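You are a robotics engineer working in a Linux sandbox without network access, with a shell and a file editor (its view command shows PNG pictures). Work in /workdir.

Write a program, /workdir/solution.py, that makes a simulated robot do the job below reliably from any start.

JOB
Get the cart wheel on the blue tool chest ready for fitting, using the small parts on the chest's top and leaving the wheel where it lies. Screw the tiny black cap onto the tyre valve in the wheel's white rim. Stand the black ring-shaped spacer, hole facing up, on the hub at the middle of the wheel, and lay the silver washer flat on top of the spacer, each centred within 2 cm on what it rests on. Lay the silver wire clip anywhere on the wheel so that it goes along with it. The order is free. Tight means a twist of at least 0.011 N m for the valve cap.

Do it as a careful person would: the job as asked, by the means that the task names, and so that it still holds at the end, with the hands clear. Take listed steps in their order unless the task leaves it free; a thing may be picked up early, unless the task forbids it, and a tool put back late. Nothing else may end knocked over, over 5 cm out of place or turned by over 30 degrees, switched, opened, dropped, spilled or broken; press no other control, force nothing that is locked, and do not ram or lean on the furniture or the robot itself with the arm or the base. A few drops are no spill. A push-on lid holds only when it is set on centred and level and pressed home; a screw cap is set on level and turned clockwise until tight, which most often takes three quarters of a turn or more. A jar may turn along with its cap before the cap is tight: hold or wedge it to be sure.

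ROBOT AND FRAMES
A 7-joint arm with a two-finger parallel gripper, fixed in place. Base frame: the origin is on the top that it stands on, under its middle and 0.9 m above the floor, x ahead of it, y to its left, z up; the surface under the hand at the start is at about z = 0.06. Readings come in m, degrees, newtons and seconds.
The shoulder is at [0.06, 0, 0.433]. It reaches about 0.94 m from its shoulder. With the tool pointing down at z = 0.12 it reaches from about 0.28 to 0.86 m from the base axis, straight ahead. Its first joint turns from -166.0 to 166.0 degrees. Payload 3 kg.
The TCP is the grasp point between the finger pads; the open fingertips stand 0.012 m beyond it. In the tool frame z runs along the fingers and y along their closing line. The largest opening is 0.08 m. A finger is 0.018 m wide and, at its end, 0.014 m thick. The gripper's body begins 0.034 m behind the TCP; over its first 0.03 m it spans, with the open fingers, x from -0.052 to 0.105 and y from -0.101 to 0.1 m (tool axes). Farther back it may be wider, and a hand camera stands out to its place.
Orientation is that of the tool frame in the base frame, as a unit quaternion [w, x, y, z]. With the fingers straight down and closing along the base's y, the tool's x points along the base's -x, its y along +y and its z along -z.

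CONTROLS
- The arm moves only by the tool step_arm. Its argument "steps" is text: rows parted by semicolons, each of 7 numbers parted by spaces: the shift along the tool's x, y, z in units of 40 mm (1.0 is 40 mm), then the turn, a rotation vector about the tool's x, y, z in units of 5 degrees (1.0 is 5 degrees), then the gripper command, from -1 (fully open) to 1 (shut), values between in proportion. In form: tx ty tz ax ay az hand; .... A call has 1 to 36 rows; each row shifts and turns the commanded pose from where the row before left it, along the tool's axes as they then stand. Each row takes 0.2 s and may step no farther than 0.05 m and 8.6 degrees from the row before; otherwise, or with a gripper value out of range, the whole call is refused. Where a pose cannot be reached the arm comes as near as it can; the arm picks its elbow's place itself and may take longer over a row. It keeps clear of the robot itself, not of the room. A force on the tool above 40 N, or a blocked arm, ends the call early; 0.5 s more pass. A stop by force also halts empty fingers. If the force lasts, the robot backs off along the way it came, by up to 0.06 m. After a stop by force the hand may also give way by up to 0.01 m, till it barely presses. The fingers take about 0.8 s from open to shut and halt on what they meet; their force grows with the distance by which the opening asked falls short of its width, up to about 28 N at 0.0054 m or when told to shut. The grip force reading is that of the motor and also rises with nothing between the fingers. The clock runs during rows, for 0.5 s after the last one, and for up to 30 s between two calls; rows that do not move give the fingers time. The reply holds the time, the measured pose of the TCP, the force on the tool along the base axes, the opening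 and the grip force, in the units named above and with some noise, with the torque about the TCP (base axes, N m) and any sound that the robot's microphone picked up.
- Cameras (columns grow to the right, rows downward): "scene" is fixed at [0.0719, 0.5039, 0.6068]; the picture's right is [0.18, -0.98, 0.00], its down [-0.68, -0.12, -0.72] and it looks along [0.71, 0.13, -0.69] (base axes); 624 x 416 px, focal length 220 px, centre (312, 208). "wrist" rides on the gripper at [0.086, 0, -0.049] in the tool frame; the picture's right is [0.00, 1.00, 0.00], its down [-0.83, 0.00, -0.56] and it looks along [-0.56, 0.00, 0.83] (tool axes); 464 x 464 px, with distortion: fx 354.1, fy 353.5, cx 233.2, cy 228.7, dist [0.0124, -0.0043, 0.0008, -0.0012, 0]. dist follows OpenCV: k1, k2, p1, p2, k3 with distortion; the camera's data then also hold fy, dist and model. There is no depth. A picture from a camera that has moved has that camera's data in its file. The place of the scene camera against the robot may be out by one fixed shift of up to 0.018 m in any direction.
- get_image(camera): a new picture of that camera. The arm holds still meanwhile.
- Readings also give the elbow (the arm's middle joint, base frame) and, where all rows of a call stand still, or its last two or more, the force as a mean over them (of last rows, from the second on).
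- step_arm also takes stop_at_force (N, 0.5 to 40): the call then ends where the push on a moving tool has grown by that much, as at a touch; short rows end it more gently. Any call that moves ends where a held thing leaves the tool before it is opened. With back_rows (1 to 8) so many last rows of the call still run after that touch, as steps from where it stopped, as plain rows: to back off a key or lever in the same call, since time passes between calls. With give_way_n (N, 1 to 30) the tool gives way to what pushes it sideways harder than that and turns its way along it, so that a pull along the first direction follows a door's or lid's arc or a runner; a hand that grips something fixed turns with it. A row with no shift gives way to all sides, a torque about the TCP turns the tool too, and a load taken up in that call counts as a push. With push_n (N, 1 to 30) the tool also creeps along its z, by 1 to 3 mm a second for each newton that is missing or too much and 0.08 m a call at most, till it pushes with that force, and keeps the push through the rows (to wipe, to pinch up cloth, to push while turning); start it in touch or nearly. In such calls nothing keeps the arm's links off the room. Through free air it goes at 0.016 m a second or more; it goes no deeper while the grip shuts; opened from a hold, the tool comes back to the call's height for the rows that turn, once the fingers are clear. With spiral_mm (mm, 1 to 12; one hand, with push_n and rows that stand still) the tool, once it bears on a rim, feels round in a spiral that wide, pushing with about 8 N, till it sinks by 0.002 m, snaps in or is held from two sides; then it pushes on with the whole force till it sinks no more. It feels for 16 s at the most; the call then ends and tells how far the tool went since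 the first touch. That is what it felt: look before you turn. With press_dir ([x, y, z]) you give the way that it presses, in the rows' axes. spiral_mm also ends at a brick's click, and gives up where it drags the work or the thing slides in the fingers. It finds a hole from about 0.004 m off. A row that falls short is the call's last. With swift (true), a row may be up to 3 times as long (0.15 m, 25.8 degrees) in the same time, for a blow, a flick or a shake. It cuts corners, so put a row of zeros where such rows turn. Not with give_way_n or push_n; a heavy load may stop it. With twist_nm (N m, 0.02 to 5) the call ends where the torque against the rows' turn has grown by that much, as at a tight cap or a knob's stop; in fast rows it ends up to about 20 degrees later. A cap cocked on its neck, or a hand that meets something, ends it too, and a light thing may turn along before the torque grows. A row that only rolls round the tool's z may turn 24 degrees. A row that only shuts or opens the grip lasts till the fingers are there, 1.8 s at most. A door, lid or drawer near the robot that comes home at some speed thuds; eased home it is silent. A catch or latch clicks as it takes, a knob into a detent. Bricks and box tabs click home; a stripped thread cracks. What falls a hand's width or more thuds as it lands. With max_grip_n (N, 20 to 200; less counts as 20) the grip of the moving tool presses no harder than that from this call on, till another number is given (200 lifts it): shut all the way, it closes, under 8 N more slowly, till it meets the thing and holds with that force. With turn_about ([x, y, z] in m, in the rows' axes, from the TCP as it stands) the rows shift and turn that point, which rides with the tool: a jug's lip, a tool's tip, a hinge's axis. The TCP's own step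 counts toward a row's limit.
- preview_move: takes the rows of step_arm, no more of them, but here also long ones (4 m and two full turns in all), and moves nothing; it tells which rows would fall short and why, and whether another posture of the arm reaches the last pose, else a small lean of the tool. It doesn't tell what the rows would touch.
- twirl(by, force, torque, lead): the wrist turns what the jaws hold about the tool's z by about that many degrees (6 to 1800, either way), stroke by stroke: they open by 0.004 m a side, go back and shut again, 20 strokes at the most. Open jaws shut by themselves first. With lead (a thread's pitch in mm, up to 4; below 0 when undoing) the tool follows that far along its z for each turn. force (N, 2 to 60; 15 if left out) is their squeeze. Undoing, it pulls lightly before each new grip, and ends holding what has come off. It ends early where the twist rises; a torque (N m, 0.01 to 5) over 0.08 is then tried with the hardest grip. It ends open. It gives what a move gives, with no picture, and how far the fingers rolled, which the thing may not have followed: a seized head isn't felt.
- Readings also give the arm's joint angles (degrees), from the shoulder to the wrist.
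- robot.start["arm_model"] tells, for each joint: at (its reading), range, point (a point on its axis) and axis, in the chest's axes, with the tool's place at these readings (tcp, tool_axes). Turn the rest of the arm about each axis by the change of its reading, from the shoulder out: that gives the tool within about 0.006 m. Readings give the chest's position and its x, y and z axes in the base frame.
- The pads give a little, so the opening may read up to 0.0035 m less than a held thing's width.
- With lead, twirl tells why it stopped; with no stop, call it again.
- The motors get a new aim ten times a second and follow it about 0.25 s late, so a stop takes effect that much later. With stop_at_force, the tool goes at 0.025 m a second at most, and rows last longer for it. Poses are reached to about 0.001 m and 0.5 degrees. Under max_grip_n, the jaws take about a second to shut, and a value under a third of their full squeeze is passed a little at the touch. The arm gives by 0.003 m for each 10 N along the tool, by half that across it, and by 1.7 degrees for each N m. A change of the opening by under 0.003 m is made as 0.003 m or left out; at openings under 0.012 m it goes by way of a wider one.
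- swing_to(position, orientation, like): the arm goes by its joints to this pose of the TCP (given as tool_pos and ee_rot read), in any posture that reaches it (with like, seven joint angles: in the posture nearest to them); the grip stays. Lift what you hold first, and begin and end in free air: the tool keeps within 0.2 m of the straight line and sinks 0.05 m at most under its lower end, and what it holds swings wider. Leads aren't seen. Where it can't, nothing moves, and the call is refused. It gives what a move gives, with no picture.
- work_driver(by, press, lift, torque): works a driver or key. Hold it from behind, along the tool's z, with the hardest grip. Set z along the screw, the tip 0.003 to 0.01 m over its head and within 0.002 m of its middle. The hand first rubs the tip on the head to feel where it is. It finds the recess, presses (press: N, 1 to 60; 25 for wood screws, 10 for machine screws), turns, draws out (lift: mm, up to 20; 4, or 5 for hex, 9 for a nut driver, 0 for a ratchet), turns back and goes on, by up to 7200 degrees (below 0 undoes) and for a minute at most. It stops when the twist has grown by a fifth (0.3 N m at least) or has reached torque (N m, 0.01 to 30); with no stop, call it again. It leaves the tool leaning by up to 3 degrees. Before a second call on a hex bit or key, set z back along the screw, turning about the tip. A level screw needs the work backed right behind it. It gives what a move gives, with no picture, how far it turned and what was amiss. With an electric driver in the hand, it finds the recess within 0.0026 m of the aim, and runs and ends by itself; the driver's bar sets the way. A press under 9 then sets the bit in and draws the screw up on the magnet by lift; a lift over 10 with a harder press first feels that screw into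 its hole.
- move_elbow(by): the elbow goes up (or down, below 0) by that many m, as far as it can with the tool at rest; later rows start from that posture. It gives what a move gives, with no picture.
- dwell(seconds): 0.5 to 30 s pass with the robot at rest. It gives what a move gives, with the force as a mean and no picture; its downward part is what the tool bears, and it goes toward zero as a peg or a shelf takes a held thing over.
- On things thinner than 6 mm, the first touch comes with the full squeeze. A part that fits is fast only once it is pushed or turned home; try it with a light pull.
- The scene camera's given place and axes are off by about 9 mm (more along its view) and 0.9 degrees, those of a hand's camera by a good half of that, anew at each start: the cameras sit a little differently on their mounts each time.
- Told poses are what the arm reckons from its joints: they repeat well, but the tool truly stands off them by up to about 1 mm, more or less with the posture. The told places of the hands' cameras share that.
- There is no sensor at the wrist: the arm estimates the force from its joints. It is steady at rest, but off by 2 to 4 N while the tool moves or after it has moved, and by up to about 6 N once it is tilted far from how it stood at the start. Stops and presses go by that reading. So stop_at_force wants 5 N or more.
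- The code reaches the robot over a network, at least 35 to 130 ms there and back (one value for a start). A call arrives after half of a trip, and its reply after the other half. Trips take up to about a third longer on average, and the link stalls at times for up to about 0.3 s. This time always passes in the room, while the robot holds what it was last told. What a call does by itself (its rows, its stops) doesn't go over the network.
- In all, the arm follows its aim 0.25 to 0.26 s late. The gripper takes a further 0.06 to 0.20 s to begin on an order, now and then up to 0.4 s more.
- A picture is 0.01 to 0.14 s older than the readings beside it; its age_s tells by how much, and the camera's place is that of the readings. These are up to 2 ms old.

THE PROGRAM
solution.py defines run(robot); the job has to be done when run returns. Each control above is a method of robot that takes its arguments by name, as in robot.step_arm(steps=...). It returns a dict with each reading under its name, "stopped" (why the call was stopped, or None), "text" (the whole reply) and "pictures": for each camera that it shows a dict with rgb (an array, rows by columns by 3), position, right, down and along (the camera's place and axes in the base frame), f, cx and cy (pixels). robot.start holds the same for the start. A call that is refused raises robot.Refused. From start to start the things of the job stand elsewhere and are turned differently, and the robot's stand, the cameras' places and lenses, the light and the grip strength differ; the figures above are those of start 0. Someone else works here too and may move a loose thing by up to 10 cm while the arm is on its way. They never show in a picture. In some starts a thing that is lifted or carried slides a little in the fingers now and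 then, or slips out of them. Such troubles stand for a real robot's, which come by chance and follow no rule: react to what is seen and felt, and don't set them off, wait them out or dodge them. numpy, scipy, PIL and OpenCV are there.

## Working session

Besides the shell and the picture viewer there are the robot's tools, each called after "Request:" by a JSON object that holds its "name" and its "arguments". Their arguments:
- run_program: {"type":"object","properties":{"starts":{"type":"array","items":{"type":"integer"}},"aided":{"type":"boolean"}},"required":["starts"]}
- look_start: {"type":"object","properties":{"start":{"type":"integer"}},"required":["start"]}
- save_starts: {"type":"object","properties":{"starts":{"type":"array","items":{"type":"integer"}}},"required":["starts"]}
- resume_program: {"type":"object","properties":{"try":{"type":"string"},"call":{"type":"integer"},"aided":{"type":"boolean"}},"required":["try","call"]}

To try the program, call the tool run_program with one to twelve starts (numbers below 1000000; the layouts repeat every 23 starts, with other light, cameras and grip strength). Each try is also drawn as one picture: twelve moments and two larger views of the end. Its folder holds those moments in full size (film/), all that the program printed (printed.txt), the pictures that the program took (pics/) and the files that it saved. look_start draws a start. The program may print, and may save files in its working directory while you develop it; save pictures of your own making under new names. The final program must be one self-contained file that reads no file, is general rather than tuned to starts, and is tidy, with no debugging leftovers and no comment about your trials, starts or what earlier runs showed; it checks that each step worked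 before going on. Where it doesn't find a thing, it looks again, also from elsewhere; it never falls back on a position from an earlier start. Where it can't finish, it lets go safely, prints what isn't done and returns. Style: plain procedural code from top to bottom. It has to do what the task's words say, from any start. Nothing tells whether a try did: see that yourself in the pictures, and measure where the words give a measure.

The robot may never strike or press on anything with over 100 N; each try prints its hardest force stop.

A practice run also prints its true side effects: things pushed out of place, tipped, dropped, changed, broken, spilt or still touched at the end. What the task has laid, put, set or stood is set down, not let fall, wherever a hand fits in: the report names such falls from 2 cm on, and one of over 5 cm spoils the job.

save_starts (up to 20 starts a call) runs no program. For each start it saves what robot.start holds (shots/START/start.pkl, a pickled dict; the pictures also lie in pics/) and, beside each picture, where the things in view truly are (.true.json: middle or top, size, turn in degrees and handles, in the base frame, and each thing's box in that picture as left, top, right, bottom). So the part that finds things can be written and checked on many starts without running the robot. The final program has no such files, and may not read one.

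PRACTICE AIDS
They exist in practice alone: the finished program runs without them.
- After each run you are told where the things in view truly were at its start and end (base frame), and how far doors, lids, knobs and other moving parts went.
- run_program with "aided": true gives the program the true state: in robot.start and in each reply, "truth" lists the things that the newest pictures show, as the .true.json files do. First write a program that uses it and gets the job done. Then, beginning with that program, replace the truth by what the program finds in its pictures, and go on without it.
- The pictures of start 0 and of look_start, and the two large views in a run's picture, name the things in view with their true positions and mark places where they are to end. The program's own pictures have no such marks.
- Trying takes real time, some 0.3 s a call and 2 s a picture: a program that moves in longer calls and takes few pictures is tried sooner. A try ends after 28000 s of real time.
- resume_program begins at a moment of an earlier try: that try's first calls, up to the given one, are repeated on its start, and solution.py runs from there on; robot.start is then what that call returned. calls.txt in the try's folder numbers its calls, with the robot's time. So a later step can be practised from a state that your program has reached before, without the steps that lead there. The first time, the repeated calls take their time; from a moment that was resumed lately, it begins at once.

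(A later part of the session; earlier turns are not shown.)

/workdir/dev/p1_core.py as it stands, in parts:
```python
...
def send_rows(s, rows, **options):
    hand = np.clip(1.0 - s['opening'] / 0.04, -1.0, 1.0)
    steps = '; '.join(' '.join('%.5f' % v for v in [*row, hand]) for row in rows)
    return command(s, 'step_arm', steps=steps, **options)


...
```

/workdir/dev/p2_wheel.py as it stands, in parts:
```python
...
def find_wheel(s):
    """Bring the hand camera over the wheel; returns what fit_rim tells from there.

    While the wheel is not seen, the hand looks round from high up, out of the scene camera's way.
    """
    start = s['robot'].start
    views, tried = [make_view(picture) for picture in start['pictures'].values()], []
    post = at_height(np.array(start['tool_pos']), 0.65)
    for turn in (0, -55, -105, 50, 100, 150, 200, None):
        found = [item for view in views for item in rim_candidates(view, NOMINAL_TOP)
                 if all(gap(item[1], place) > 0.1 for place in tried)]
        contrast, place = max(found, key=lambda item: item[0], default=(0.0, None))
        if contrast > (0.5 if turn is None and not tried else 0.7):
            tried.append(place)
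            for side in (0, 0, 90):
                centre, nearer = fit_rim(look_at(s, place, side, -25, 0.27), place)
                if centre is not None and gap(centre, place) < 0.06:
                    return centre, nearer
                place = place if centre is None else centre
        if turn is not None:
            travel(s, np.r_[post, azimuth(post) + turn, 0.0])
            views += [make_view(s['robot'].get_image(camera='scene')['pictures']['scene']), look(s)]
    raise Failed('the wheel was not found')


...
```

Request:
{"name": "run_program", "arguments": {"starts": [300,301,302,303,304,305,306,307,308,309,310,311]}}

```text
start 300: the program ran to its end; ended at 490 s after 178 calls; force stops 0; side effects: none; picture: runs/040_start300/film.png
truly, at the start (base frame, m): cart wheel middle [0.486, -0.048, 0.103], turned -7.0 degrees; wheel spacer middle [0.842, 0.04, 0.071], turned 118.0 degrees; axle washer middle [0.841, -0.089, 0.061], turned -155.0 degrees; axle clip middle [0.736, -0.213, 0.061], turned 90.0 degrees; valve cap middle [0.71, 0.04, 0.066], turned 90.0 degrees; top tool chest drawer middle [0.6, -0.01, -0.03], slid to 0.0 (shut 0.0, open 0.375)
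truly, at the end (base frame, m): cart wheel middle [0.486, -0.048, 0.103], turned -7.0 degrees; wheel spacer middle [0.486, -0.048, 0.154], turned 120.0 degrees; axle washer middle [0.488, -0.048, 0.166], turned -166.0 degrees; axle clip middle [0.584, -0.12, 0.146], turned -34.0 degrees; valve cap middle [0.537, -0.055, 0.132], turned 90.0 degrees; top tool chest drawer middle [0.6, -0.01, -0.03], slid to 0.0 (shut 0.0, open 0.375); second tool chest drawer middle [0.6, -0.01, -0.126], slid to 0.0 (shut 0.0, open 0.375)
truly, parts that move: top tool chest drawer slides from 0 (shut) to 375 (open) mm: 0 at the start, 0 to 0 on the way, 0 at the end; second tool chest drawer slides from 0 (shut) to 375 (open) mm: 0 at the start, 0 to 0 on the way, 0 at the end; third tool chest drawer slides from 0 (shut) to 375 (open) mm: 0 at the start, 0 to 0 on the way, 0 at the end; fourth tool chest drawer slides from 0 (shut) to 375 (open) mm: 0 at the start, 0 to 0 on the way, 0 at the end
Setback with the spacer: it is not in the fingers.

start 301: the program ran to its end; ended at 463 s after 168 calls; force stops 0; side effects: none; picture: runs/040_start301/film.png
truly, at the start (base frame, m): cart wheel middle [0.438, 0.354, 0.103], turned 135.0 degrees; wheel spacer middle [0.523, 0.711, 0.071], turned 43.0 degrees; axle washer middle [0.677, 0.591, 0.061], turned 53.0 degrees; axle clip middle [0.671, 0.441, 0.061], turned 135.0 degrees
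truly, at the end (base frame, m): cart wheel middle [0.438, 0.353, 0.103], turned 135.0 degrees; wheel spacer middle [0.44, 0.354, 0.154], turned 42.0 degrees; axle washer middle [0.441, 0.353, 0.166], turned 55.0 degrees; axle clip middle [0.554, 0.39, 0.146], turned 20.0 degrees; valve cap middle [0.402, 0.39, 0.132], turned 134.0 degrees; top tool chest drawer middle [0.432, 0.488, -0.03], slid to 0.0 (shut 0.0, open 0.375); second tool chest drawer middle [0.432, 0.488, -0.126], slid to 0.0 (shut 0.0, open 0.375)
truly, parts that move: top tool chest drawer slides from 0 (shut) to 375 (open) mm: 0 at the start, 0 to 0 on the way, 0 at the end; second tool chest drawer slides from 0 (shut) to 375 (open) mm: 0 at the start, 0 to 0 on the way, 0 at the end; third tool chest drawer slides from 0 (shut) to 375 (open) mm: 0 at the start, 0 to 0 on the way, 0 at the end; fourth tool chest drawer slides from 0 (shut) to 375 (open) mm: 0 at the start, 0 to 0 on the way, 0 at the end

start 302: the program ran to its end; ended at 435 s after 154 calls; force stops 0; side effects: none; picture: runs/040_start302/film.png
truly, at the start (base frame, m): cart wheel middle [0.422, 0.308, 0.103], turned 108.0 degrees; wheel spacer middle [0.62, 0.558, 0.071], turned 144.0 degrees; axle washer middle [0.69, 0.41, 0.061], turned 146.0 degrees; axle clip middle [0.671, 0.441, 0.061], turned 135.0 degrees
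truly, at the end (base frame, m): cart wheel middle [0.422, 0.308, 0.103], turned 108.0 degrees; wheel spacer middle [0.423, 0.307, 0.154], turned 144.0 degrees; axle washer middle [0.425, 0.307, 0.166], turned 146.0 degrees; axle clip middle [0.531, 0.362, 0.146], turned 28.0 degrees; valve cap middle [0.406, 0.357, 0.132], turned 129.0 degrees; top tool chest drawer middle [0.432, 0.488, -0.03], slid to 0.0 (shut 0.0, open 0.375); second tool chest drawer middle [0.432, 0.488, -0.126], slid to 0.0 (shut 0.0, open 0.375)
truly, parts that move: top tool chest drawer slides from 0 (shut) to 375 (open) mm: 0 at the start, 0 to 0 on the way, 0 at the end; second tool chest drawer slides from 0 (shut) to 375 (open) mm: 0 at the start, 0 to 0 on the way, 0 at the end; third tool chest drawer slides from 0 (shut) to 375 (open) mm: 0 at the start, 0 to 0 on the way, 0 at the end; fourth tool chest drawer slides from 0 (shut) to 375 (open) mm: 0 at the start, 0 to 0 on the way, 0 at the end

start 303: the program ran to its end; ended at 491 s after 185 calls; force stops 0; side effects: none; picture: runs/040_start303/film.png
truly, at the start (base frame, m): cart wheel middle [0.455, 0.207, 0.103], turned 70.0 degrees; wheel spacer middle [0.765, 0.256, 0.071], turned -48.0 degrees; axle washer middle [0.799, 0.146, 0.061], turned -7.0 degrees; axle clip middle [0.736, 0.037, 0.061], turned 90.0 degrees; valve cap middle [0.71, 0.29, 0.066], turned 90.0 degrees; top tool chest drawer middle [0.6, 0.24, -0.03], slid to 0.0 (shut 0.0, open 0.375)
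truly, at the end (base frame, m): cart wheel middle [0.455, 0.207, 0.103], turned 70.0 degrees; wheel spacer middle [0.455, 0.207, 0.154], turned -48.0 degrees; axle washer middle [0.456, 0.207, 0.166], turned -11.0 degrees; axle clip middle [0.557, 0.14, 0.146], turned -31.0 degrees; valve cap middle [0.473, 0.256, 0.132], turned 85.0 degrees; top tool chest drawer middle [0.6, 0.24, -0.03], slid to 0.0 (shut 0.0, open 0.375); second tool chest drawer middle [0.6, 0.24, -0.126], slid to 0.0 (shut 0.0, open 0.375)
truly, parts that move: top tool chest drawer slides from 0 (shut) to 375 (open) mm: 0 at the start, 0 to 0 on the way, 0 at the end; second tool chest drawer slides from 0 (shut) to 375 (open) mm: 0 at the start, 0 to 0 on the way, 0 at the end; third tool chest drawer slides from 0 (shut) to 375 (open) mm: 0 at the start, 0 to 0 on the way, 0 at the end; fourth tool chest drawer slides from 0 (shut) to 375 (open) mm: 0 at the start, 0 to 0 on the way, 0 at the end
Setback with the washer: a move was stopped in row 4: the held thing left the tool.

start 304: the program ran to its end; ended at 467 s after 153 calls; force stops 0; side effects: none; picture: runs/040_start304/film.png
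truly, at the start (base frame, m): cart wheel middle [0.436, 0.327, 0.103], turned 140.0 degrees; wheel spacer middle [0.542, 0.548, 0.071], turned -33.0 degrees; axle washer middle [0.651, 0.561, 0.061], turned 41.0 degrees; axle clip middle [0.742, 0.441, 0.061], turned 135.0 degrees
truly, at the end (base frame, m): cart wheel middle [0.436, 0.327, 0.103], turned 140.0 degrees; wheel spacer middle [0.437, 0.327, 0.154], turned -32.0 degrees; axle washer middle [0.439, 0.328, 0.166], turned 20.0 degrees; axle clip middle [0.552, 0.366, 0.146], turned 21.0 degrees; valve cap middle [0.396, 0.36, 0.132], turned 135.0 degrees; top tool chest drawer middle [0.502, 0.488, -0.03], slid to 0.0 (shut 0.0, open 0.375); second tool chest drawer middle [0.502, 0.488, -0.126], slid to 0.0 (shut 0.0, open 0.375)
truly, parts that move: top tool chest drawer slides from 0 (shut) to 375 (open) mm: 0 at the start, 0 to 0 on the way, 0 at the end; second tool chest drawer slides from 0 (shut) to 375 (open) mm: 0 at the start, 0 to 0 on the way, 0 at the end; third tool chest drawer slides from 0 (shut) to 375 (open) mm: 0 at the start, 0 to 0 on the way, 0 at the end; fourth tool chest drawer slides from 0 (shut) to 375 (open) mm: 0 at the start, 0 to 0 on the way, 0 at the end

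start 305: the program ran to its end; ended at 406 s after 150 calls; force stops 0; side effects: none; picture: runs/040_start305/film.png
truly, at the start (base frame, m): cart wheel middle [0.405, 0.313, 0.103], turned -24.0 degrees; wheel spacer middle [0.568, 0.562, 0.071], turned -101.0 degrees; axle washer middle [0.628, 0.478, 0.061], turned 15.0 degrees; axle clip middle [0.707, 0.405, 0.061], turned 135.0 degrees; valve cap middle [0.509, 0.566, 0.066], turned 135.0 degrees
truly, at the end (base frame, m): cart wheel middle [0.405, 0.313, 0.103], turned -24.0 degrees; wheel spacer middle [0.404, 0.313, 0.154], turned -101.0 degrees; axle washer middle [0.406, 0.315, 0.166], turned 16.0 degrees; axle clip middle [0.523, 0.345, 0.146], turned 17.0 degrees; valve cap middle [0.453, 0.292, 0.132], turned 135.0 degrees; top tool chest drawer middle [0.467, 0.452, -0.03], slid to 0.0 (shut 0.0, open 0.375); second tool chest drawer middle [0.467, 0.452, -0.126], slid to 0.0 (shut 0.0, open 0.375)
truly, parts that move: top tool chest drawer slides from 0 (shut) to 375 (open) mm: 0 at the start, 0 to 0 on the way, 0 at the end; second tool chest drawer slides from 0 (shut) to 375 (open) mm: 0 at the start, 0 to 0 on the way, 0 at the end; third tool chest drawer slides from 0 (shut) to 375 (open) mm: 0 at the start, 0 to 0 on the way, 0 at the end; fourth tool chest drawer slides from 0 (shut) to 375 (open) mm: 0 at the start, 0 to 0 on the way, 0 at the end

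start 306: the program ran to its end; ended at 496 s after 170 calls; force stops 0; side effects: none; picture: runs/040_start306/film.png
truly, at the start (base frame, m): cart wheel middle [0.513, 0.288, 0.103], turned 47.0 degrees; wheel spacer middle [0.537, 0.55, 0.071], turned -46.0 degrees; axle washer middle [0.671, 0.576, 0.061], turned 37.0 degrees; axle clip middle [0.707, 0.405, 0.061], turned 135.0 degrees
truly, at the end (base frame, m): cart wheel middle [0.513, 0.288, 0.103], turned 47.0 degrees; wheel spacer middle [0.513, 0.29, 0.154], turned -42.0 degrees; axle washer middle [0.513, 0.291, 0.166], turned 37.0 degrees; axle clip middle [0.619, 0.348, 0.146], turned 31.0 degrees; valve cap middle [0.549, 0.326, 0.132], turned 138.0 degrees; top tool chest drawer middle [0.467, 0.452, -0.03], slid to 0.0 (shut 0.0, open 0.375); second tool chest drawer middle [0.467, 0.452, -0.126], slid to 0.0 (shut 0.0, open 0.375)
truly, parts that move: top tool chest drawer slides from 0 (shut) to 375 (open) mm: 0 at the start, 0 to 0 on the way, 0 at the end; second tool chest drawer slides from 0 (shut) to 375 (open) mm: 0 at the start, 0 to 0 on the way, 0 at the end; third tool chest drawer slides from 0 (shut) to 375 (open) mm: 0 at the start, 0 to 0 on the way, 0 at the end; fourth tool chest drawer slides from 0 (shut) to 375 (open) mm: 0 at the start, 0 to 0 on the way, 0 at the end

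start 307: the program ran to its end; ended at 401 s after 148 calls; force stops 0; side effects: none; picture: runs/040_start307/film.png
truly, at the start (base frame, m): cart wheel middle [0.452, 0.213, 0.103], turned 32.0 degrees; wheel spacer middle [0.611, 0.516, 0.071], turned -64.0 degrees; axle washer middle [0.672, 0.436, 0.061], turned 68.0 degrees; axle clip middle [0.707, 0.405, 0.061], turned 135.0 degrees
truly, at the end (base frame, m): cart wheel middle [0.452, 0.213, 0.103], turned 32.0 degrees; wheel spacer middle [0.453, 0.213, 0.154], turned -66.0 degrees; axle washer middle [0.452, 0.214, 0.166], turned 63.0 degrees; axle clip middle [0.552, 0.284, 0.146], turned 38.0 degrees; valve cap middle [0.496, 0.24, 0.132], turned 134.0 degrees; top tool chest drawer middle [0.467, 0.452, -0.03], slid to 0.0 (shut 0.0, open 0.375)
truly, parts that move: top tool chest drawer slides from 0 (shut) to 375 (open) mm: 0 at the start, 0 to 0 on the way, 0 at the end; second tool chest drawer slides from 0 (shut) to 375 (open) mm: 0 at the start, 0 to 0 on the way, 0 at the end; third tool chest drawer slides from 0 (shut) to 375 (open) mm: 0 at the start, 0 to 0 on the way, 0 at the end; fourth tool chest drawer slides from 0 (shut) to 375 (open) mm: 0 at the start, 0 to 0 on the way, 0 at the end

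start 308: the program ran to its end; ended at 533 s after 183 calls; force stops 0; side effects: none; picture: runs/040_start308/film.png
truly, at the start (base frame, m): cart wheel middle [0.45, 0.26, 0.103], turned -88.0 degrees; wheel spacer middle [0.514, 0.612, 0.071], turned 166.0 degrees; axle washer middle [0.588, 0.507, 0.061], turned -27.0 degrees; axle clip middle [0.707, 0.405, 0.061], turned 135.0 degrees
truly, at the end (base frame, m): cart wheel middle [0.449, 0.26, 0.103], turned -88.0 degrees; wheel spacer middle [0.45, 0.262, 0.154], turned 166.0 degrees; axle washer middle [0.45, 0.264, 0.166], turned -25.0 degrees; axle clip middle [0.561, 0.31, 0.146], turned 26.0 degrees; valve cap middle [0.451, 0.208, 0.132], turned 137.0 degrees; top tool chest drawer middle [0.467, 0.452, -0.03], slid to 0.0 (shut 0.0, open 0.375)
truly, parts that move: top tool chest drawer slides from 0 (shut) to 375 (open) mm: 0 at the start, 0 to 0 on the way, 0 at the end
Setback with the clip: it is not in the fingers.

start 309: the program ran to its end; ended at 407 s after 151 calls; force stops 0; side effects: none; picture: runs/040_start309/film.png
truly, at the start (base frame, m): cart wheel middle [0.519, -0.082, 0.103], turned -2.0 degrees; wheel spacer middle [0.839, 0.033, 0.071], turned 166.0 degrees; axle washer middle [0.808, -0.081, 0.061], turned -24.0 degrees; axle clip middle [0.736, -0.213, 0.061], turned 90.0 degrees; valve cap middle [0.71, 0.04, 0.066], turned 90.0 degrees; top tool chest drawer middle [0.6, -0.01, -0.03], slid to 0.0 (shut 0.0, open 0.375)
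truly, at the end (base frame, m): cart wheel middle [0.519, -0.082, 0.103], turned -2.0 degrees; wheel spacer middle [0.519, -0.082, 0.154], turned 165.0 degrees; axle washer middle [0.521, -0.082, 0.166], turned -27.0 degrees; axle clip middle [0.62, -0.149, 0.146], turned -32.0 degrees; valve cap middle [0.571, -0.084, 0.132], turned 67.0 degrees; top tool chest drawer middle [0.6, -0.01, -0.03], slid to 0.0 (shut 0.0, open 0.375); second tool chest drawer middle [0.6, -0.01, -0.126], slid to 0.0 (shut 0.0, open 0.375)
truly, parts that move: top tool chest drawer slides from 0 (shut) to 375 (open) mm: 0 at the start, 0 to 0 on the way, 0 at the end; second tool chest drawer slides from 0 (shut) to 375 (open) mm: 0 at the start, 0 to 0 on the way, 0 at the end; third tool chest drawer slides from 0 (shut) to 375 (open) mm: 0 at the start, 0 to 0 on the way, 0 at the end; fourth tool chest drawer slides from 0 (shut) to 375 (open) mm: 0 at the start, 0 to 0 on the way, 0 at the end

start 310: the program ran to its end; ended at 533 s after 202 calls; force stops 0; side effects: none; picture: runs/040_start310/film.png
truly, at the start (base frame, m): cart wheel middle [0.402, 0.286, 0.103], turned 63.0 degrees; wheel spacer middle [0.627, 0.549, 0.071], turned 159.0 degrees; axle washer middle [0.666, 0.512, 0.061], turned 42.0 degrees; axle clip middle [0.707, 0.405, 0.061], turned 135.0 degrees
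truly, at the end (base frame, m): cart wheel middle [0.402, 0.286, 0.103], turned 63.0 degrees; wheel spacer middle [0.402, 0.285, 0.154], turned 158.0 degrees; axle washer middle [0.403, 0.286, 0.166], turned 42.0 degrees; axle clip middle [0.517, 0.326, 0.146], turned 21.0 degrees; valve cap middle [0.426, 0.332, 0.132], turned 135.0 degrees; top tool chest drawer middle [0.467, 0.452, -0.03], slid to 0.0 (shut 0.0, open 0.375); second tool chest drawer middle [0.467, 0.452, -0.126], slid to 0.0 (shut 0.0, open 0.375)
truly, parts that move: top tool chest drawer slides from 0 (shut) to 375 (open) mm: 0 at the start, 0 to 0 on the way, 0 at the end; second tool chest drawer slides from 0 (shut) to 375 (open) mm: 0 at the start, 0 to 0 on the way, 0 at the end; third tool chest drawer slides from 0 (shut) to 375 (open) mm: 0 at the start, 0 to 0 on the way, 0 at the end; fourth tool chest drawer slides from 0 (shut) to 375 (open) mm: 0 at the start, 0 to 0 on the way, 0 at the end
Setback with the washer: it is not in the fingers.

start 311: the program ran to its end; ended at 529 s after 180 calls; force stops 0; side effects: none; picture: runs/040_start311/film.png
truly, at the start (base frame, m): cart wheel middle [0.438, 0.354, 0.103], turned 135.0 degrees; wheel spacer middle [0.639, 0.596, 0.071], turned -168.0 degrees; axle washer middle [0.681, 0.523, 0.061], turned 23.0 degrees; axle clip middle [0.671, 0.441, 0.061], turned 135.0 degrees
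truly, at the end (base frame, m): cart wheel middle [0.438, 0.354, 0.103], turned 135.0 degrees; wheel spacer middle [0.44, 0.354, 0.154], turned -167.0 degrees; axle washer middle [0.441, 0.354, 0.166], turned 34.0 degrees; axle clip middle [0.554, 0.391, 0.146], turned 20.0 degrees; valve cap middle [0.402, 0.39, 0.132], turned 134.0 degrees
truly, parts that move: top tool chest drawer slides from 0 (shut) to 375 (open) mm: 0 at the start, 0 to 0 on the way, 0 at the end
Setback with the washer: a move was stopped in row 5: the held thing left the tool.
```

View /workdir/runs/040_start311/film.png

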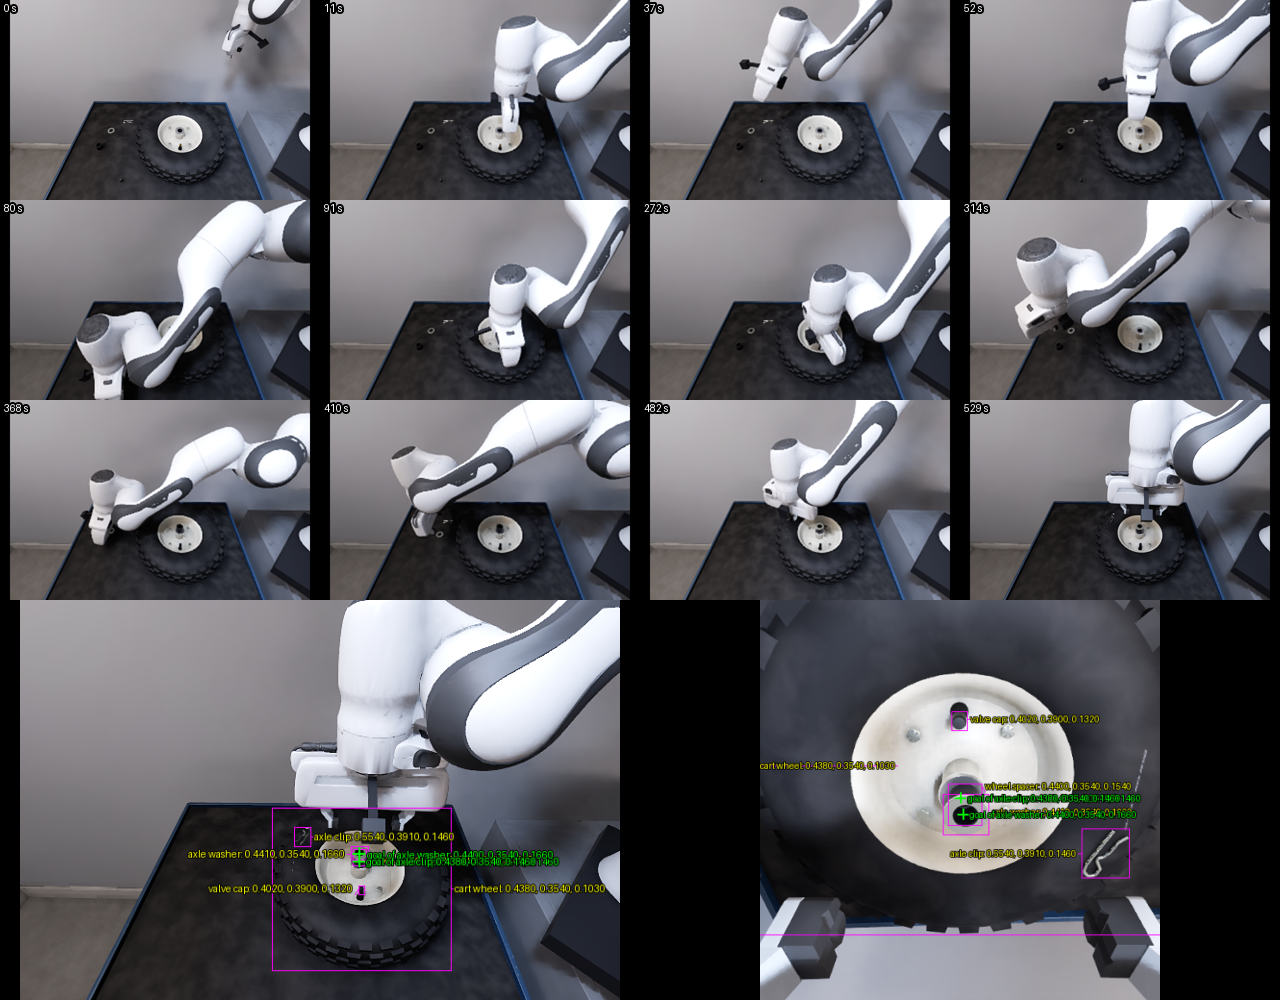

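```bash
cd /workdir; cmp solution.py final_v2.py && echo same
```

```text
same
```

Request:
{"name": "run_program", "arguments": {"starts": [312,313,314,315,316,317,318,319,320,321,322]}}

```text
start 312: the program ran to its end; ended at 416 s after 151 calls; force stops 0; side effects: none; picture: runs/041_start312/film.png
truly, at the start (base frame, m): cart wheel middle [0.451, -0.155, 0.103], turned -14.0 degrees; wheel spacer middle [0.723, -0.031, 0.071], turned 98.0 degrees; axle washer middle [0.753, -0.085, 0.061], turned -125.0 degrees; axle clip middle [0.736, -0.213, 0.061], turned 90.0 degrees
truly, at the end (base frame, m): cart wheel middle [0.451, -0.155, 0.103], turned -14.0 degrees; wheel spacer middle [0.45, -0.155, 0.154], turned 98.0 degrees; axle washer middle [0.451, -0.155, 0.166], turned -118.0 degrees; axle clip middle [0.57, -0.184, 0.146], turned -12.0 degrees; valve cap middle [0.501, -0.167, 0.132], turned 90.0 degrees; top tool chest drawer middle [0.6, -0.01, -0.03], slid to 0.0 (shut 0.0, open 0.375); second tool chest drawer middle [0.6, -0.01, -0.126], slid to 0.0 (shut 0.0, open 0.375)
truly, parts that move: top tool chest drawer slides from 0 (shut) to 375 (open) mm: 0 at the start, 0 to 0 on the way, 0 at the end; second tool chest drawer slides from 0 (shut) to 375 (open) mm: 0 at the start, 0 to 0 on the way, 0 at the end; third tool chest drawer slides from 0 (shut) to 375 (open) mm: 0 at the start, 0 to 0 on the way, 0 at the end; fourth tool chest drawer slides from 0 (shut) to 375 (open) mm: 0 at the start, 0 to 0 on the way, 0 at the end

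start 313: the program ran to its end; ended at 449 s after 157 calls; force stops 0; side effects: none; picture: runs/041_start313/film.png
truly, at the start (base frame, m): cart wheel middle [0.279, -0.398, 0.103], turned 18.0 degrees; wheel spacer middle [0.616, -0.527, 0.071], turned -14.0 degrees; axle washer middle [0.472, -0.574, 0.061], turned 43.0 degrees; axle clip middle [0.44, -0.672, 0.061], turned 45.0 degrees
truly, at the end (base frame, m): cart wheel middle [0.279, -0.398, 0.103], turned 19.0 degrees; wheel spacer middle [0.278, -0.398, 0.154], turned -13.0 degrees; axle washer middle [0.279, -0.399, 0.166], turned 43.0 degrees; axle clip middle [0.336, -0.506, 0.146], turned -60.0 degrees; valve cap middle [0.328, -0.381, 0.132], turned -13.0 degrees; top tool chest drawer middle [0.488, -0.432, -0.03], slid to 0.0 (shut 0.0, open 0.375)
truly, parts that move: top tool chest drawer slides from 0 (shut) to 375 (open) mm: 0 at the start, 0 to 0 on the way, 0 at the end

start 314: the program ran to its end; ended at 565 s after 216 calls; force stops 0; side effects: none; picture: runs/041_start314/film.png
truly, at the start (base frame, m): cart wheel middle [0.439, -0.176, 0.103], turned 85.0 degrees; wheel spacer middle [0.732, -0.076, 0.071], turned -90.0 degrees; axle washer middle [0.778, -0.234, 0.061], turned -177.0 degrees; axle clip middle [0.736, -0.213, 0.061], turned 90.0 degrees; valve cap middle [0.71, 0.04, 0.066], turned 90.0 degrees; top tool chest drawer middle [0.6, -0.01, -0.03], slid to 0.0 (shut 0.0, open 0.375)
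truly, at the end (base frame, m): cart wheel middle [0.438, -0.176, 0.103], turned 86.0 degrees; wheel spacer middle [0.438, -0.176, 0.154], turned -90.0 degrees; axle washer middle [0.438, -0.176, 0.166], turned -150.0 degrees; axle clip middle [0.56, -0.195, 0.146], turned -7.0 degrees; valve cap middle [0.442, -0.124, 0.132], turned 89.0 degrees; top tool chest drawer middle [0.6, -0.01, -0.03], slid to 0.0 (shut 0.0, open 0.375)
truly, parts that move: top tool chest drawer slides from 0 (shut) to 375 (open) mm: 0 at the start, 0 to 0 on the way, 0 at the end; second tool chest drawer slides from 0 (shut) to 375 (open) mm: 0 at the start, 0 to 0 on the way, 0 at the end; third tool chest drawer slides from 0 (shut) to 375 (open) mm: 0 at the start, 0 to 0 on the way, 0 at the end
Setback with the washer: it is not in the fingers.
Setback with the washer: a move was stopped in row 5: the held thing left the tool.

start 315: the program ran to its end; ended at 543 s after 183 calls; force stops 0; side effects: none; picture: runs/041_start315/film.png
truly, at the start (base frame, m): cart wheel middle [0.415, 0.302, 0.103], turned 13.0 degrees; wheel spacer middle [0.552, 0.631, 0.071], turned 172.0 degrees; axle washer middle [0.645, 0.453, 0.061], turned 101.0 degrees; axle clip middle [0.707, 0.405, 0.061], turned 135.0 degrees; valve cap middle [0.509, 0.566, 0.066], turned 135.0 degrees; top tool chest drawer middle [0.467, 0.452, -0.03], slid to 0.0 (shut 0.0, open 0.375)
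truly, at the end (base frame, m): cart wheel middle [0.415, 0.302, 0.103], turned 13.0 degrees; wheel spacer middle [0.415, 0.302, 0.154], turned 161.0 degrees; axle washer middle [0.415, 0.302, 0.166], turned 106.0 degrees; axle clip middle [0.532, 0.338, 0.146], turned 19.0 degrees; valve cap middle [0.466, 0.314, 0.132], turned 111.0 degrees; top tool chest drawer middle [0.467, 0.452, -0.03], slid to 0.0 (shut 0.0, open 0.375); second tool chest drawer middle [0.467, 0.452, -0.126], slid to 0.0 (shut 0.0, open 0.375)
truly, parts that move: top tool chest drawer slides from 0 (shut) to 375 (open) mm: 0 at the start, 0 to 0 on the way, 0 at the end; second tool chest drawer slides from 0 (shut) to 375 (open) mm: 0 at the start, 0 to 0 on the way, 0 at the end; third tool chest drawer slides from 0 (shut) to 375 (open) mm: 0 at the start, 0 to 0 on the way, 0 at the end; fourth tool chest drawer slides from 0 (shut) to 375 (open) mm: 0 at the start, 0 to 0 on the way, 0 at the end
Setback with the spacer: a move was stopped in row 5: the held thing left the tool.

start 316: the program ran to its end; ended at 399 s after 151 calls; force stops 0; side effects: none; picture: runs/041_start316/film.png
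truly, at the start (base frame, m): cart wheel middle [0.448, -0.127, 0.103], turned -37.0 degrees; wheel spacer middle [0.714, -0.042, 0.071], turned 33.0 degrees; axle washer middle [0.726, -0.154, 0.061], turned 65.0 degrees; valve cap middle [0.71, 0.04, 0.066], turned 90.0 degrees; top tool chest drawer middle [0.6, -0.01, -0.03], slid to 0.0 (shut 0.0, open 0.375)
truly, at the end (base frame, m): cart wheel middle [0.448, -0.127, 0.103], turned -37.0 degrees; wheel spacer middle [0.447, -0.127, 0.154], turned 33.0 degrees; axle washer middle [0.448, -0.128, 0.166], turned 64.0 degrees; axle clip middle [0.563, -0.167, 0.146], turned -17.0 degrees; valve cap middle [0.489, -0.158, 0.132], turned 88.0 degrees; top tool chest drawer middle [0.6, -0.01, -0.03], slid to 0.0 (shut 0.0, open 0.375); second tool chest drawer middle [0.6, -0.01, -0.126], slid to 0.0 (shut 0.0, open 0.375)
truly, parts that move: top tool chest drawer slides from 0 (shut) to 375 (open) mm: 0 at the start, 0 to 0 on the way, 0 at the end; second tool chest drawer slides from 0 (shut) to 375 (open) mm: 0 at the start, 0 to 0 on the way, 0 at the end; third tool chest drawer slides from 0 (shut) to 375 (open) mm: 0 at the start, 0 to 0 on the way, 0 at the end; fourth tool chest drawer slides from 0 (shut) to 375 (open) mm: 0 at the start, 0 to 0 on the way, 0 at the end

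start 317: the program ran to its end; ended at 751 s after 295 calls; force stops 0; side effects: none; picture: runs/041_start317/film.png
truly, at the start (base frame, m): cart wheel middle [0.447, -0.016, 0.103], turned 96.0 degrees; wheel spacer middle [0.782, 0.003, 0.071], turned -145.0 degrees; axle washer middle [0.708, -0.029, 0.061], turned -44.0 degrees
truly, at the end (base frame, m): cart wheel middle [0.447, -0.016, 0.103], turned 96.0 degrees; wheel spacer middle [0.447, -0.016, 0.154], turned -147.0 degrees; axle washer middle [0.448, -0.016, 0.166], turned -44.0 degrees; axle clip middle [0.554, -0.074, 0.146], turned -27.0 degrees; valve cap middle [0.442, 0.036, 0.132], turned 160.0 degrees; top tool chest drawer middle [0.6, 0.04, -0.03], slid to 0.0 (shut 0.0, open 0.375); second tool chest drawer middle [0.6, 0.04, -0.126], slid to 0.0 (shut 0.0, open 0.375)
truly, parts that move: top tool chest drawer slides from 0 (shut) to 375 (open) mm: 0 at the start, 0 to 0 on the way, 0 at the end; second tool chest drawer slides from 0 (shut) to 375 (open) mm: 0 at the start, 0 to 0 on the way, 0 at the end; third tool chest drawer slides from 0 (shut) to 375 (open) mm: 0 at the start, 0 to 0 on the way, 0 at the end; fourth tool chest drawer slides from 0 (shut) to 375 (open) mm: 0 at the start, 0 to 0 on the way, 0 at the end
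Setback with the cap: it did not screw down.

start 318: the program ran to its end; ended at 595 s after 232 calls; force stops 0; side effects: none; picture: runs/041_start318/film.png
truly, at the start (base frame, m): cart wheel middle [0.453, 0.257, 0.103], turned -170.0 degrees; wheel spacer middle [0.581, 0.518, 0.071], turned 100.0 degrees; axle washer middle [0.676, 0.529, 0.061], turned 59.0 degrees; axle clip middle [0.707, 0.405, 0.061], turned 135.0 degrees; valve cap middle [0.509, 0.566, 0.066], turned 135.0 degrees; top tool chest drawer middle [0.467, 0.452, -0.03], slid to 0.0 (shut 0.0, open 0.375)
truly, at the end (base frame, m): cart wheel middle [0.451, 0.257, 0.103], turned -170.0 degrees; wheel spacer middle [0.453, 0.258, 0.154], turned -127.0 degrees; axle washer middle [0.454, 0.259, 0.166], turned -21.0 degrees; axle clip middle [0.561, 0.313, 0.146], turned 30.0 degrees; valve cap middle [0.4, 0.247, 0.132], turned 135.0 degrees; top tool chest drawer middle [0.467, 0.452, -0.03], slid to 0.0 (shut 0.0, open 0.375); second tool chest drawer middle [0.467, 0.452, -0.126], slid to 0.0 (shut 0.0, open 0.375)
truly, parts that move: top tool chest drawer slides from 0 (shut) to 375 (open) mm: 0 at the start, 0 to 0 on the way, 0 at the end; second tool chest drawer slides from 0 (shut) to 375 (open) mm: 0 at the start, 0 to 0 on the way, 0 at the end; third tool chest drawer slides from 0 (shut) to 375 (open) mm: 0 at the start, 0 to 0 on the way, 0 at the end; fourth tool chest drawer slides from 0 (shut) to 375 (open) mm: 0 at the start, 0 to 0 on the way, 0 at the end
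Setback with the spacer: a move was stopped in row 5: the held thing left the tool.
Setback with the washer: a move was stopped in row 9: the held thing left the tool.

start 319: the program ran to its end; ended at 483 s after 173 calls; force stops 0; side effects: none; picture: runs/041_start319/film.png
truly, at the start (base frame, m): cart wheel middle [0.24, -0.425, 0.103], turned -126.0 degrees; wheel spacer middle [0.513, -0.597, 0.071], turned 157.0 degrees; axle washer middle [0.421, -0.565, 0.061], turned 125.0 degrees; axle clip middle [0.37, -0.672, 0.061], turned 45.0 degrees; top tool chest drawer middle [0.417, -0.432, -0.03], slid to 0.0 (shut 0.0, open 0.375)
truly, at the end (base frame, m): cart wheel middle [0.239, -0.425, 0.103], turned -126.0 degrees; wheel spacer middle [0.241, -0.424, 0.154], turned 157.0 degrees; axle washer middle [0.241, -0.424, 0.166], turned 125.0 degrees; axle clip middle [0.294, -0.535, 0.146], turned -62.0 degrees; valve cap middle [0.209, -0.467, 0.132], turned 30.0 degrees; top tool chest drawer middle [0.417, -0.432, -0.03], slid to 0.0 (shut 0.0, open 0.375)
truly, parts that move: top tool chest drawer slides from 0 (shut) to 375 (open) mm: 0 at the start, 0 to 0 on the way, 0 at the end
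Setback with the spacer: it is not in the fingers.

start 320: the program ran to its end; ended at 420 s after 149 calls; force stops 0; side effects: none; picture: runs/041_start320/film.png
truly, at the start (base frame, m): cart wheel middle [0.494, -0.139, 0.103], turned -100.0 degrees; wheel spacer middle [0.856, -0.069, 0.071], turned 77.0 degrees; axle washer middle [0.719, -0.12, 0.061], turned 86.0 degrees; valve cap middle [0.71, 0.04, 0.066], turned 90.0 degrees
truly, at the end (base frame, m): cart wheel middle [0.494, -0.139, 0.103], turned -100.0 degrees; wheel spacer middle [0.492, -0.139, 0.154], turned 77.0 degrees; axle washer middle [0.493, -0.139, 0.166], turned 86.0 degrees; axle clip middle [0.609, -0.18, 0.146], turned -17.0 degrees; valve cap middle [0.485, -0.19, 0.132], turned 48.0 degrees; top tool chest drawer middle [0.6, -0.01, -0.03], slid to 0.0 (shut 0.0, open 0.375); second tool chest drawer middle [0.6, -0.01, -0.126], slid to 0.0 (shut 0.0, open 0.375)
truly, parts that move: top tool chest drawer slides from 0 (shut) to 375 (open) mm: 0 at the start, 0 to 0 on the way, 0 at the end; second tool chest drawer slides from 0 (shut) to 375 (open) mm: 0 at the start, 0 to 0 on the way, 0 at the end; third tool chest drawer slides from 0 (shut) to 375 (open) mm: 0 at the start, 0 to 0 on the way, 0 at the end; fourth tool chest drawer slides from 0 (shut) to 375 (open) mm: 0 at the start, 0 to 0 on the way, 0 at the end

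start 321: the program ran to its end; ended at 1880 s after 813 calls; force stops 0; side effects: axle clip was let fall 4 cm into its place; picture: runs/041_start321/film.png
truly, at the start (base frame, m): cart wheel middle [0.474, 0.318, 0.103], turned 135.0 degrees; wheel spacer middle [0.697, 0.569, 0.071], turned -68.0 degrees; axle washer middle [0.684, 0.51, 0.061], turned 88.0 degrees; axle clip middle [0.707, 0.405, 0.061], turned 135.0 degrees
truly, at the end (base frame, m): cart wheel middle [0.474, 0.318, 0.103], turned 135.0 degrees; wheel spacer middle [0.474, 0.319, 0.154], turned -72.0 degrees; axle washer middle [0.475, 0.317, 0.166], turned -25.0 degrees; axle clip middle [0.681, 0.374, 0.068], turned 18.0 degrees; valve cap middle [0.437, 0.355, 0.132], turned 135.0 degrees; top tool chest drawer middle [0.467, 0.452, -0.03], slid to 0.0 (shut 0.0, open 0.375); second tool chest drawer middle [0.467, 0.452, -0.126], slid to 0.0 (shut 0.0, open 0.375)
truly, parts that move: top tool chest drawer slides from 0 (shut) to 375 (open) mm: 0 at the start, 0 to 0 on the way, 0 at the end; second tool chest drawer slides from 0 (shut) to 375 (open) mm: 0 at the start, 0 to 0 on the way, 0 at the end; third tool chest drawer slides from 0 (shut) to 375 (open) mm: 0 at the start, 0 to 0 on the way, 0 at the end; fourth tool chest drawer slides from 0 (shut) to 375 (open) mm: 0 at the start, 0 to 0 on the way, 0 at the end
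Setback with the washer: a move was stopped in row 6: the held thing left the tool.
Setback with the clip: it is not in the fingers.
Setback with the clip: a move was stopped in row 17: the held thing left the tool.
Setback with the clip: it is not in the fingers.
Setback with the clip: it is not in the fingers.
Setback with the clip: it is not in the fingers.
Setback with the clip: it is not in the fingers.
Setback with the clip: it is not in the fingers.
Setback with the clip: it is not in the fingers.
Setback with the clip: it is not in the fingers.
Setback with the clip: it is not in the fingers.
Setback with the clip: it is not in the fingers.
Setback with the clip: it is not in the fingers.
Not done: the clip is not in its place (it is not in the fingers).

start 322: the program ran to its end; ended at 430 s after 150 calls; force stops 0; side effects: none; picture: runs/041_start322/film.png
truly, at the start (base frame, m): cart wheel middle [0.485, 0.277, 0.103], turned -176.0 degrees; wheel spacer middle [0.589, 0.564, 0.071], turned 98.0 degrees; axle washer middle [0.647, 0.538, 0.061], turned 131.0 degrees; axle clip middle [0.742, 0.441, 0.061], turned 135.0 degrees
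truly, at the end (base frame, m): cart wheel middle [0.485, 0.277, 0.103], turned -176.0 degrees; wheel spacer middle [0.485, 0.277, 0.154], turned 100.0 degrees; axle washer middle [0.486, 0.276, 0.166], turned 131.0 degrees; axle clip middle [0.589, 0.34, 0.146], turned 33.0 degrees; valve cap middle [0.433, 0.274, 0.132], turned 134.0 degrees; top tool chest drawer middle [0.502, 0.488, -0.03], slid to 0.0 (shut 0.0, open 0.375); second tool chest drawer middle [0.502, 0.488, -0.126], slid to 0.0 (shut 0.0, open 0.375)
truly, parts that move: top tool chest drawer slides from 0 (shut) to 375 (open) mm: 0 at the start, 0 to 0 on the way, 0 at the end; second tool chest drawer slides from 0 (shut) to 375 (open) mm: 0 at the start, 0 to 0 on the way, 0 at the end; third tool chest drawer slides from 0 (shut) to 375 (open) mm: 0 at the start, 0 to 0 on the way, 0 at the end; fourth tool chest drawer slides from 0 (shut) to 375 (open) mm: 0 at the start, 0 to 0 on the way, 0 at the end
```

```bash
cd /workdir; ls runs/041_start321/pics | wc -l; ls runs/041_start321/pics | grep png | tr '\n' ' ' | cut -c1-2500; echo; ls runs/041_start317/pics | grep png | tr '\n' ' '; echo; awk '{print $1,$2,$4}' runs/041_start317/calls.txt | sed -n '25,200p' | tr '\n' ';' | sed 's/step_arm/s/g; s/get_image/I/g'
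```

```text
556
000_scene.png 000_wrist.png 002_wrist.png 004_wrist.png 007_wrist.png 009_wrist.png 012_wrist.png 014_wrist.png 017_wrist.png 020_wrist.png 022_wrist.png 025_wrist.png 027_wrist.png 029_wrist.png 032_wrist.png 035_wrist.png 040_wrist.png 042_wrist.png 045_wrist.png 049_wrist.png 057_wrist.png 077_wrist.png 079_wrist.png 082_wrist.png 084_wrist.png 088_wrist.png 094_wrist.png 101_wrist.png 105_wrist.png 108_wrist.png 110_wrist.png 113_wrist.png 129_wrist.png 131_wrist.png 133_wrist.png 135_wrist.png 139_wrist.png 141_wrist.png 143_wrist.png 145_wrist.png 147_wrist.png 159_wrist.png 166_wrist.png 170_wrist.png 172_wrist.png 174_wrist.png 178_wrist.png 191_wrist.png 194_wrist.png 196_wrist.png 198_wrist.png 201_wrist.png 203_wrist.png 206_wrist.png 208_wrist.png 210_wrist.png 226_wrist.png 228_wrist.png 230_wrist.png 233_wrist.png 236_wrist.png 238_wrist.png 240_wrist.png 242_wrist.png 244_wrist.png 248_wrist.png 250_wrist.png 252_wrist.png 254_wrist.png 257_wrist.png 262_wrist.png 264_wrist.png 266_wrist.png 268_wrist.png 270_wrist.png 272_wrist.png 274_wrist.png 276_wrist.png 278_wrist.png 281_wrist.png 297_wrist.png 300_wrist.png 302_wrist.png 304_wrist.png 307_wrist.png 309_wrist.png 311_wrist.png 313_wrist.png 315_wrist.png 319_wrist.png 321_wrist.png 323_wrist.png 325_wrist.png 328_wrist.png 332_wrist.png 334_wrist.png 336_wrist.png 339_wrist.png 341_wrist.png 343_wrist.png 345_wrist.png 347_wrist.png 349_wrist.png 351_wrist.png 369_wrist.png 371_wrist.png 373_wrist.png 375_wrist.png 378_wrist.png 380_wrist.png 383_wrist.png 385_wrist.png 387_wrist.png 390_wrist.png 392_wrist.png 394_wrist.png 396_wrist.png 400_wrist.png 404_wrist.png 406_wrist.png 408_wrist.png 410_wrist.png 412_wrist.png 414_wrist.png 416_wrist.png 418_wrist.png 435_wrist.png 437_wrist.png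 439_wrist.png 441_wrist.png 444_wrist.png 446_wrist.png 451_wrist.png 453_wrist.png 455_wrist.png 458_wrist.png 460_wrist.png 462_wrist.png 464_wrist.png 467_wrist.png 469_wrist.png 471_wrist.png 474_wrist.png 476_wrist.png 478_wrist.png 480_wrist.png 482_wrist.png 484_wrist.png 486_wrist.png 500_wrist.png 503_wrist.png 505_wrist.png 507_wrist.png 510_wrist.png 512_wrist.png 516_wrist.png 518_wrist.png 520_wrist.png 523_wrist.png 525_wrist.png 528_wrist.png 530_wrist.png 533_wrist.png 535_wrist.png 537_wrist.png 539_wrist.png 541_wrist.png 543_wrist.png 545_wrist.png 547_wrist.png 549_wrist.png 551_wrist.png 566_wrist.png 568_wrist.png 570_wrist.png 572_wrist.png 575_wrist.png 577_wrist.png 581_wris

000_scene.png 000_wrist.png 002_wrist.png 004_wrist.png 007_wrist.png 009_wrist.png 012_wrist.png 017_wrist.png 019_wrist.png 022_wrist.png 024_wrist.png 027_wrist.png 029_wrist.png 031_wrist.png 036_wrist.png 039_wrist.png 041_wrist.png 044_wrist.png 046_wrist.png 053_wrist.png 061_wrist.png 080_wrist.png 082_wrist.png 085_wrist.png 087_wrist.png 091_wrist.png 093_wrist.png 096_wrist.png 098_wrist.png 100_wrist.png 104_wrist.png 106_wrist.png 109_wrist.png 111_wrist.png 115_wrist.png 117_wrist.png 119_wrist.png 122_wrist.png 125_wrist.png 128_wrist.png 130_wrist.png 132_wrist.png 146_wrist.png 148_wrist.png 150_wrist.png 152_wrist.png 155_wrist.png 171_wrist.png 176_wrist.png 178_wrist.png 180_wrist.png 182_wrist.png 203_wrist.png 205_wrist.png 208_wrist.png 210_wrist.png 212_wrist.png 220_wrist.png 241_wrist.png 243_wrist.png 245_wrist.png 247_wrist.png 250_wrist.png 257_wrist.png 265_wrist.png 269_wrist.png 271_wrist.png 274_wrist.png 277_wrist.png 286_wrist.png 293_wrist.png 295_wrist.png 300_wrist.png 302_wrist.png 305_wrist.png 314_wrist.png 321_wrist.png 323_wrist.png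 325_wrist.png 327_wrist.png 330_wrist.png 333_wrist.png 335_wrist.png 337_wrist.png 
25 43.3 s;26 43.4 I;27 44.1 s;28 46.1 swing_to;29 47.8 s;30 47.9 I;31 54.0 s;32 54.0 I;33 58.0 s;34 58.0 I;35 62.0 s;36 62.0 I;37 66.0 s;38 66.1 I;39 67.1 s;40 68.1 swing_to;41 75.9 s;42 78.0 s;43 78.2 I;44 80.0 s;45 84.7 s;46 86.6 s;47 87.9 s;48 90.7 s;49 90.8 I;50 91.6 s;51 93.0 s;52 98.5 s;53 100.0 s;54 101.1 s;55 112.9 twirl;56 114.2 s;57 124.9 twirl;58 126.1 s;59 127.0 s;60 128.2 s;61 129.6 s;62 134.7 swing_to;63 136.3 s;64 136.3 I;65 140.3 s;66 140.3 I;67 144.3 s;68 144.4 I;69 148.4 s;70 148.4 I;71 156.5 s;72 158.6 s;73 158.7 I;74 161.5 s;75 161.6 I;76 166.3 s;77 166.4 I;78 170.4 s;79 170.5 I;80 174.5 s;81 174.6 I;82 184.2 s;83 186.3 s;84 186.4 I;85 190.4 s;86 190.5 I;87 194.5 s;88 194.6 I;89 198.7 s;90 198.8 I;91 208.3 s;92 210.1 s;93 210.2 I;94 214.4 s;95 214.4 I;96 218.7 s;97 218.7 I;98 223.1 s;99 223.2 I;100 232.9 s;101 234.7 s;102 234.7 I;103 238.7 s;104 238.8 I;105 242.7 s;106 242.8 I;107 246.8 s;108 246.8 I;109 258.2 s;110 259.2 s;111 263.7 s;112 264.9 s;113 266.1 s;114 268.7 s;115 270.2 s;116 272.2 s;117 273.1 s;118 274.3 s;119 275.8 s;120 275.9 I;121 277.4 s;122 277.4 I;123 281.8 s;124 281.9 I;125 286.3 s;126 286.4 I;127 290.8 s;128 290.9 I;129 296.4 s;130 300.9 s;131 301.9 s;132 302.6 s;133 303.4 s;134 304.1 s;135 305.7 s;136 306.4 s;137 310.9 s;138 311.9 s;139 313.5 s;140 314.5 s;141 315.6 s;142 320.6 s;143 320.6 I;144 321.7 s;145 323.5 swing_to;146 325.5 s;147 325.5 I;148 329.9 s;149 330.0 I;150 334.4 s;151 334.5 I;152 338.9 s;153 339.0 I;154 342.2 s;155 344.0 swing_to;156 349.8 s;157 354.4 s;158 355.3 s;159 356.1 s;160 356.9 s;161 357.6 s;162 359.2 s;163 360.4 s;164 363.4 s;165 364.3 s;166 365.7 s;167 367.2 s;168 368.4 s;169 370.0 s;170 372.2 swing_to;171 376.7 s;172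 376.8 I;173 378.4 s;174 378.4 I;175 382.9 s;176 382.9 I;177 387.4 s;178 387.4 I;179 391.9 s;180 391.9 I;181 401.9 s;182 403.6 s;183 408.4 s;184 410.1 s;185 411.4 s;186 414.2 s;187 414.2 I;188 415.0 s;189 417.1 s;190 421.0 s;191 422.0 s;192 422.9 s;193 470.8 twirl;194 471.5 s;195 502.5 twirl;196 503.7 s;197 542.0 twirl;198 543.3 s;199 557.0 twirl;200 558.2 s;
```

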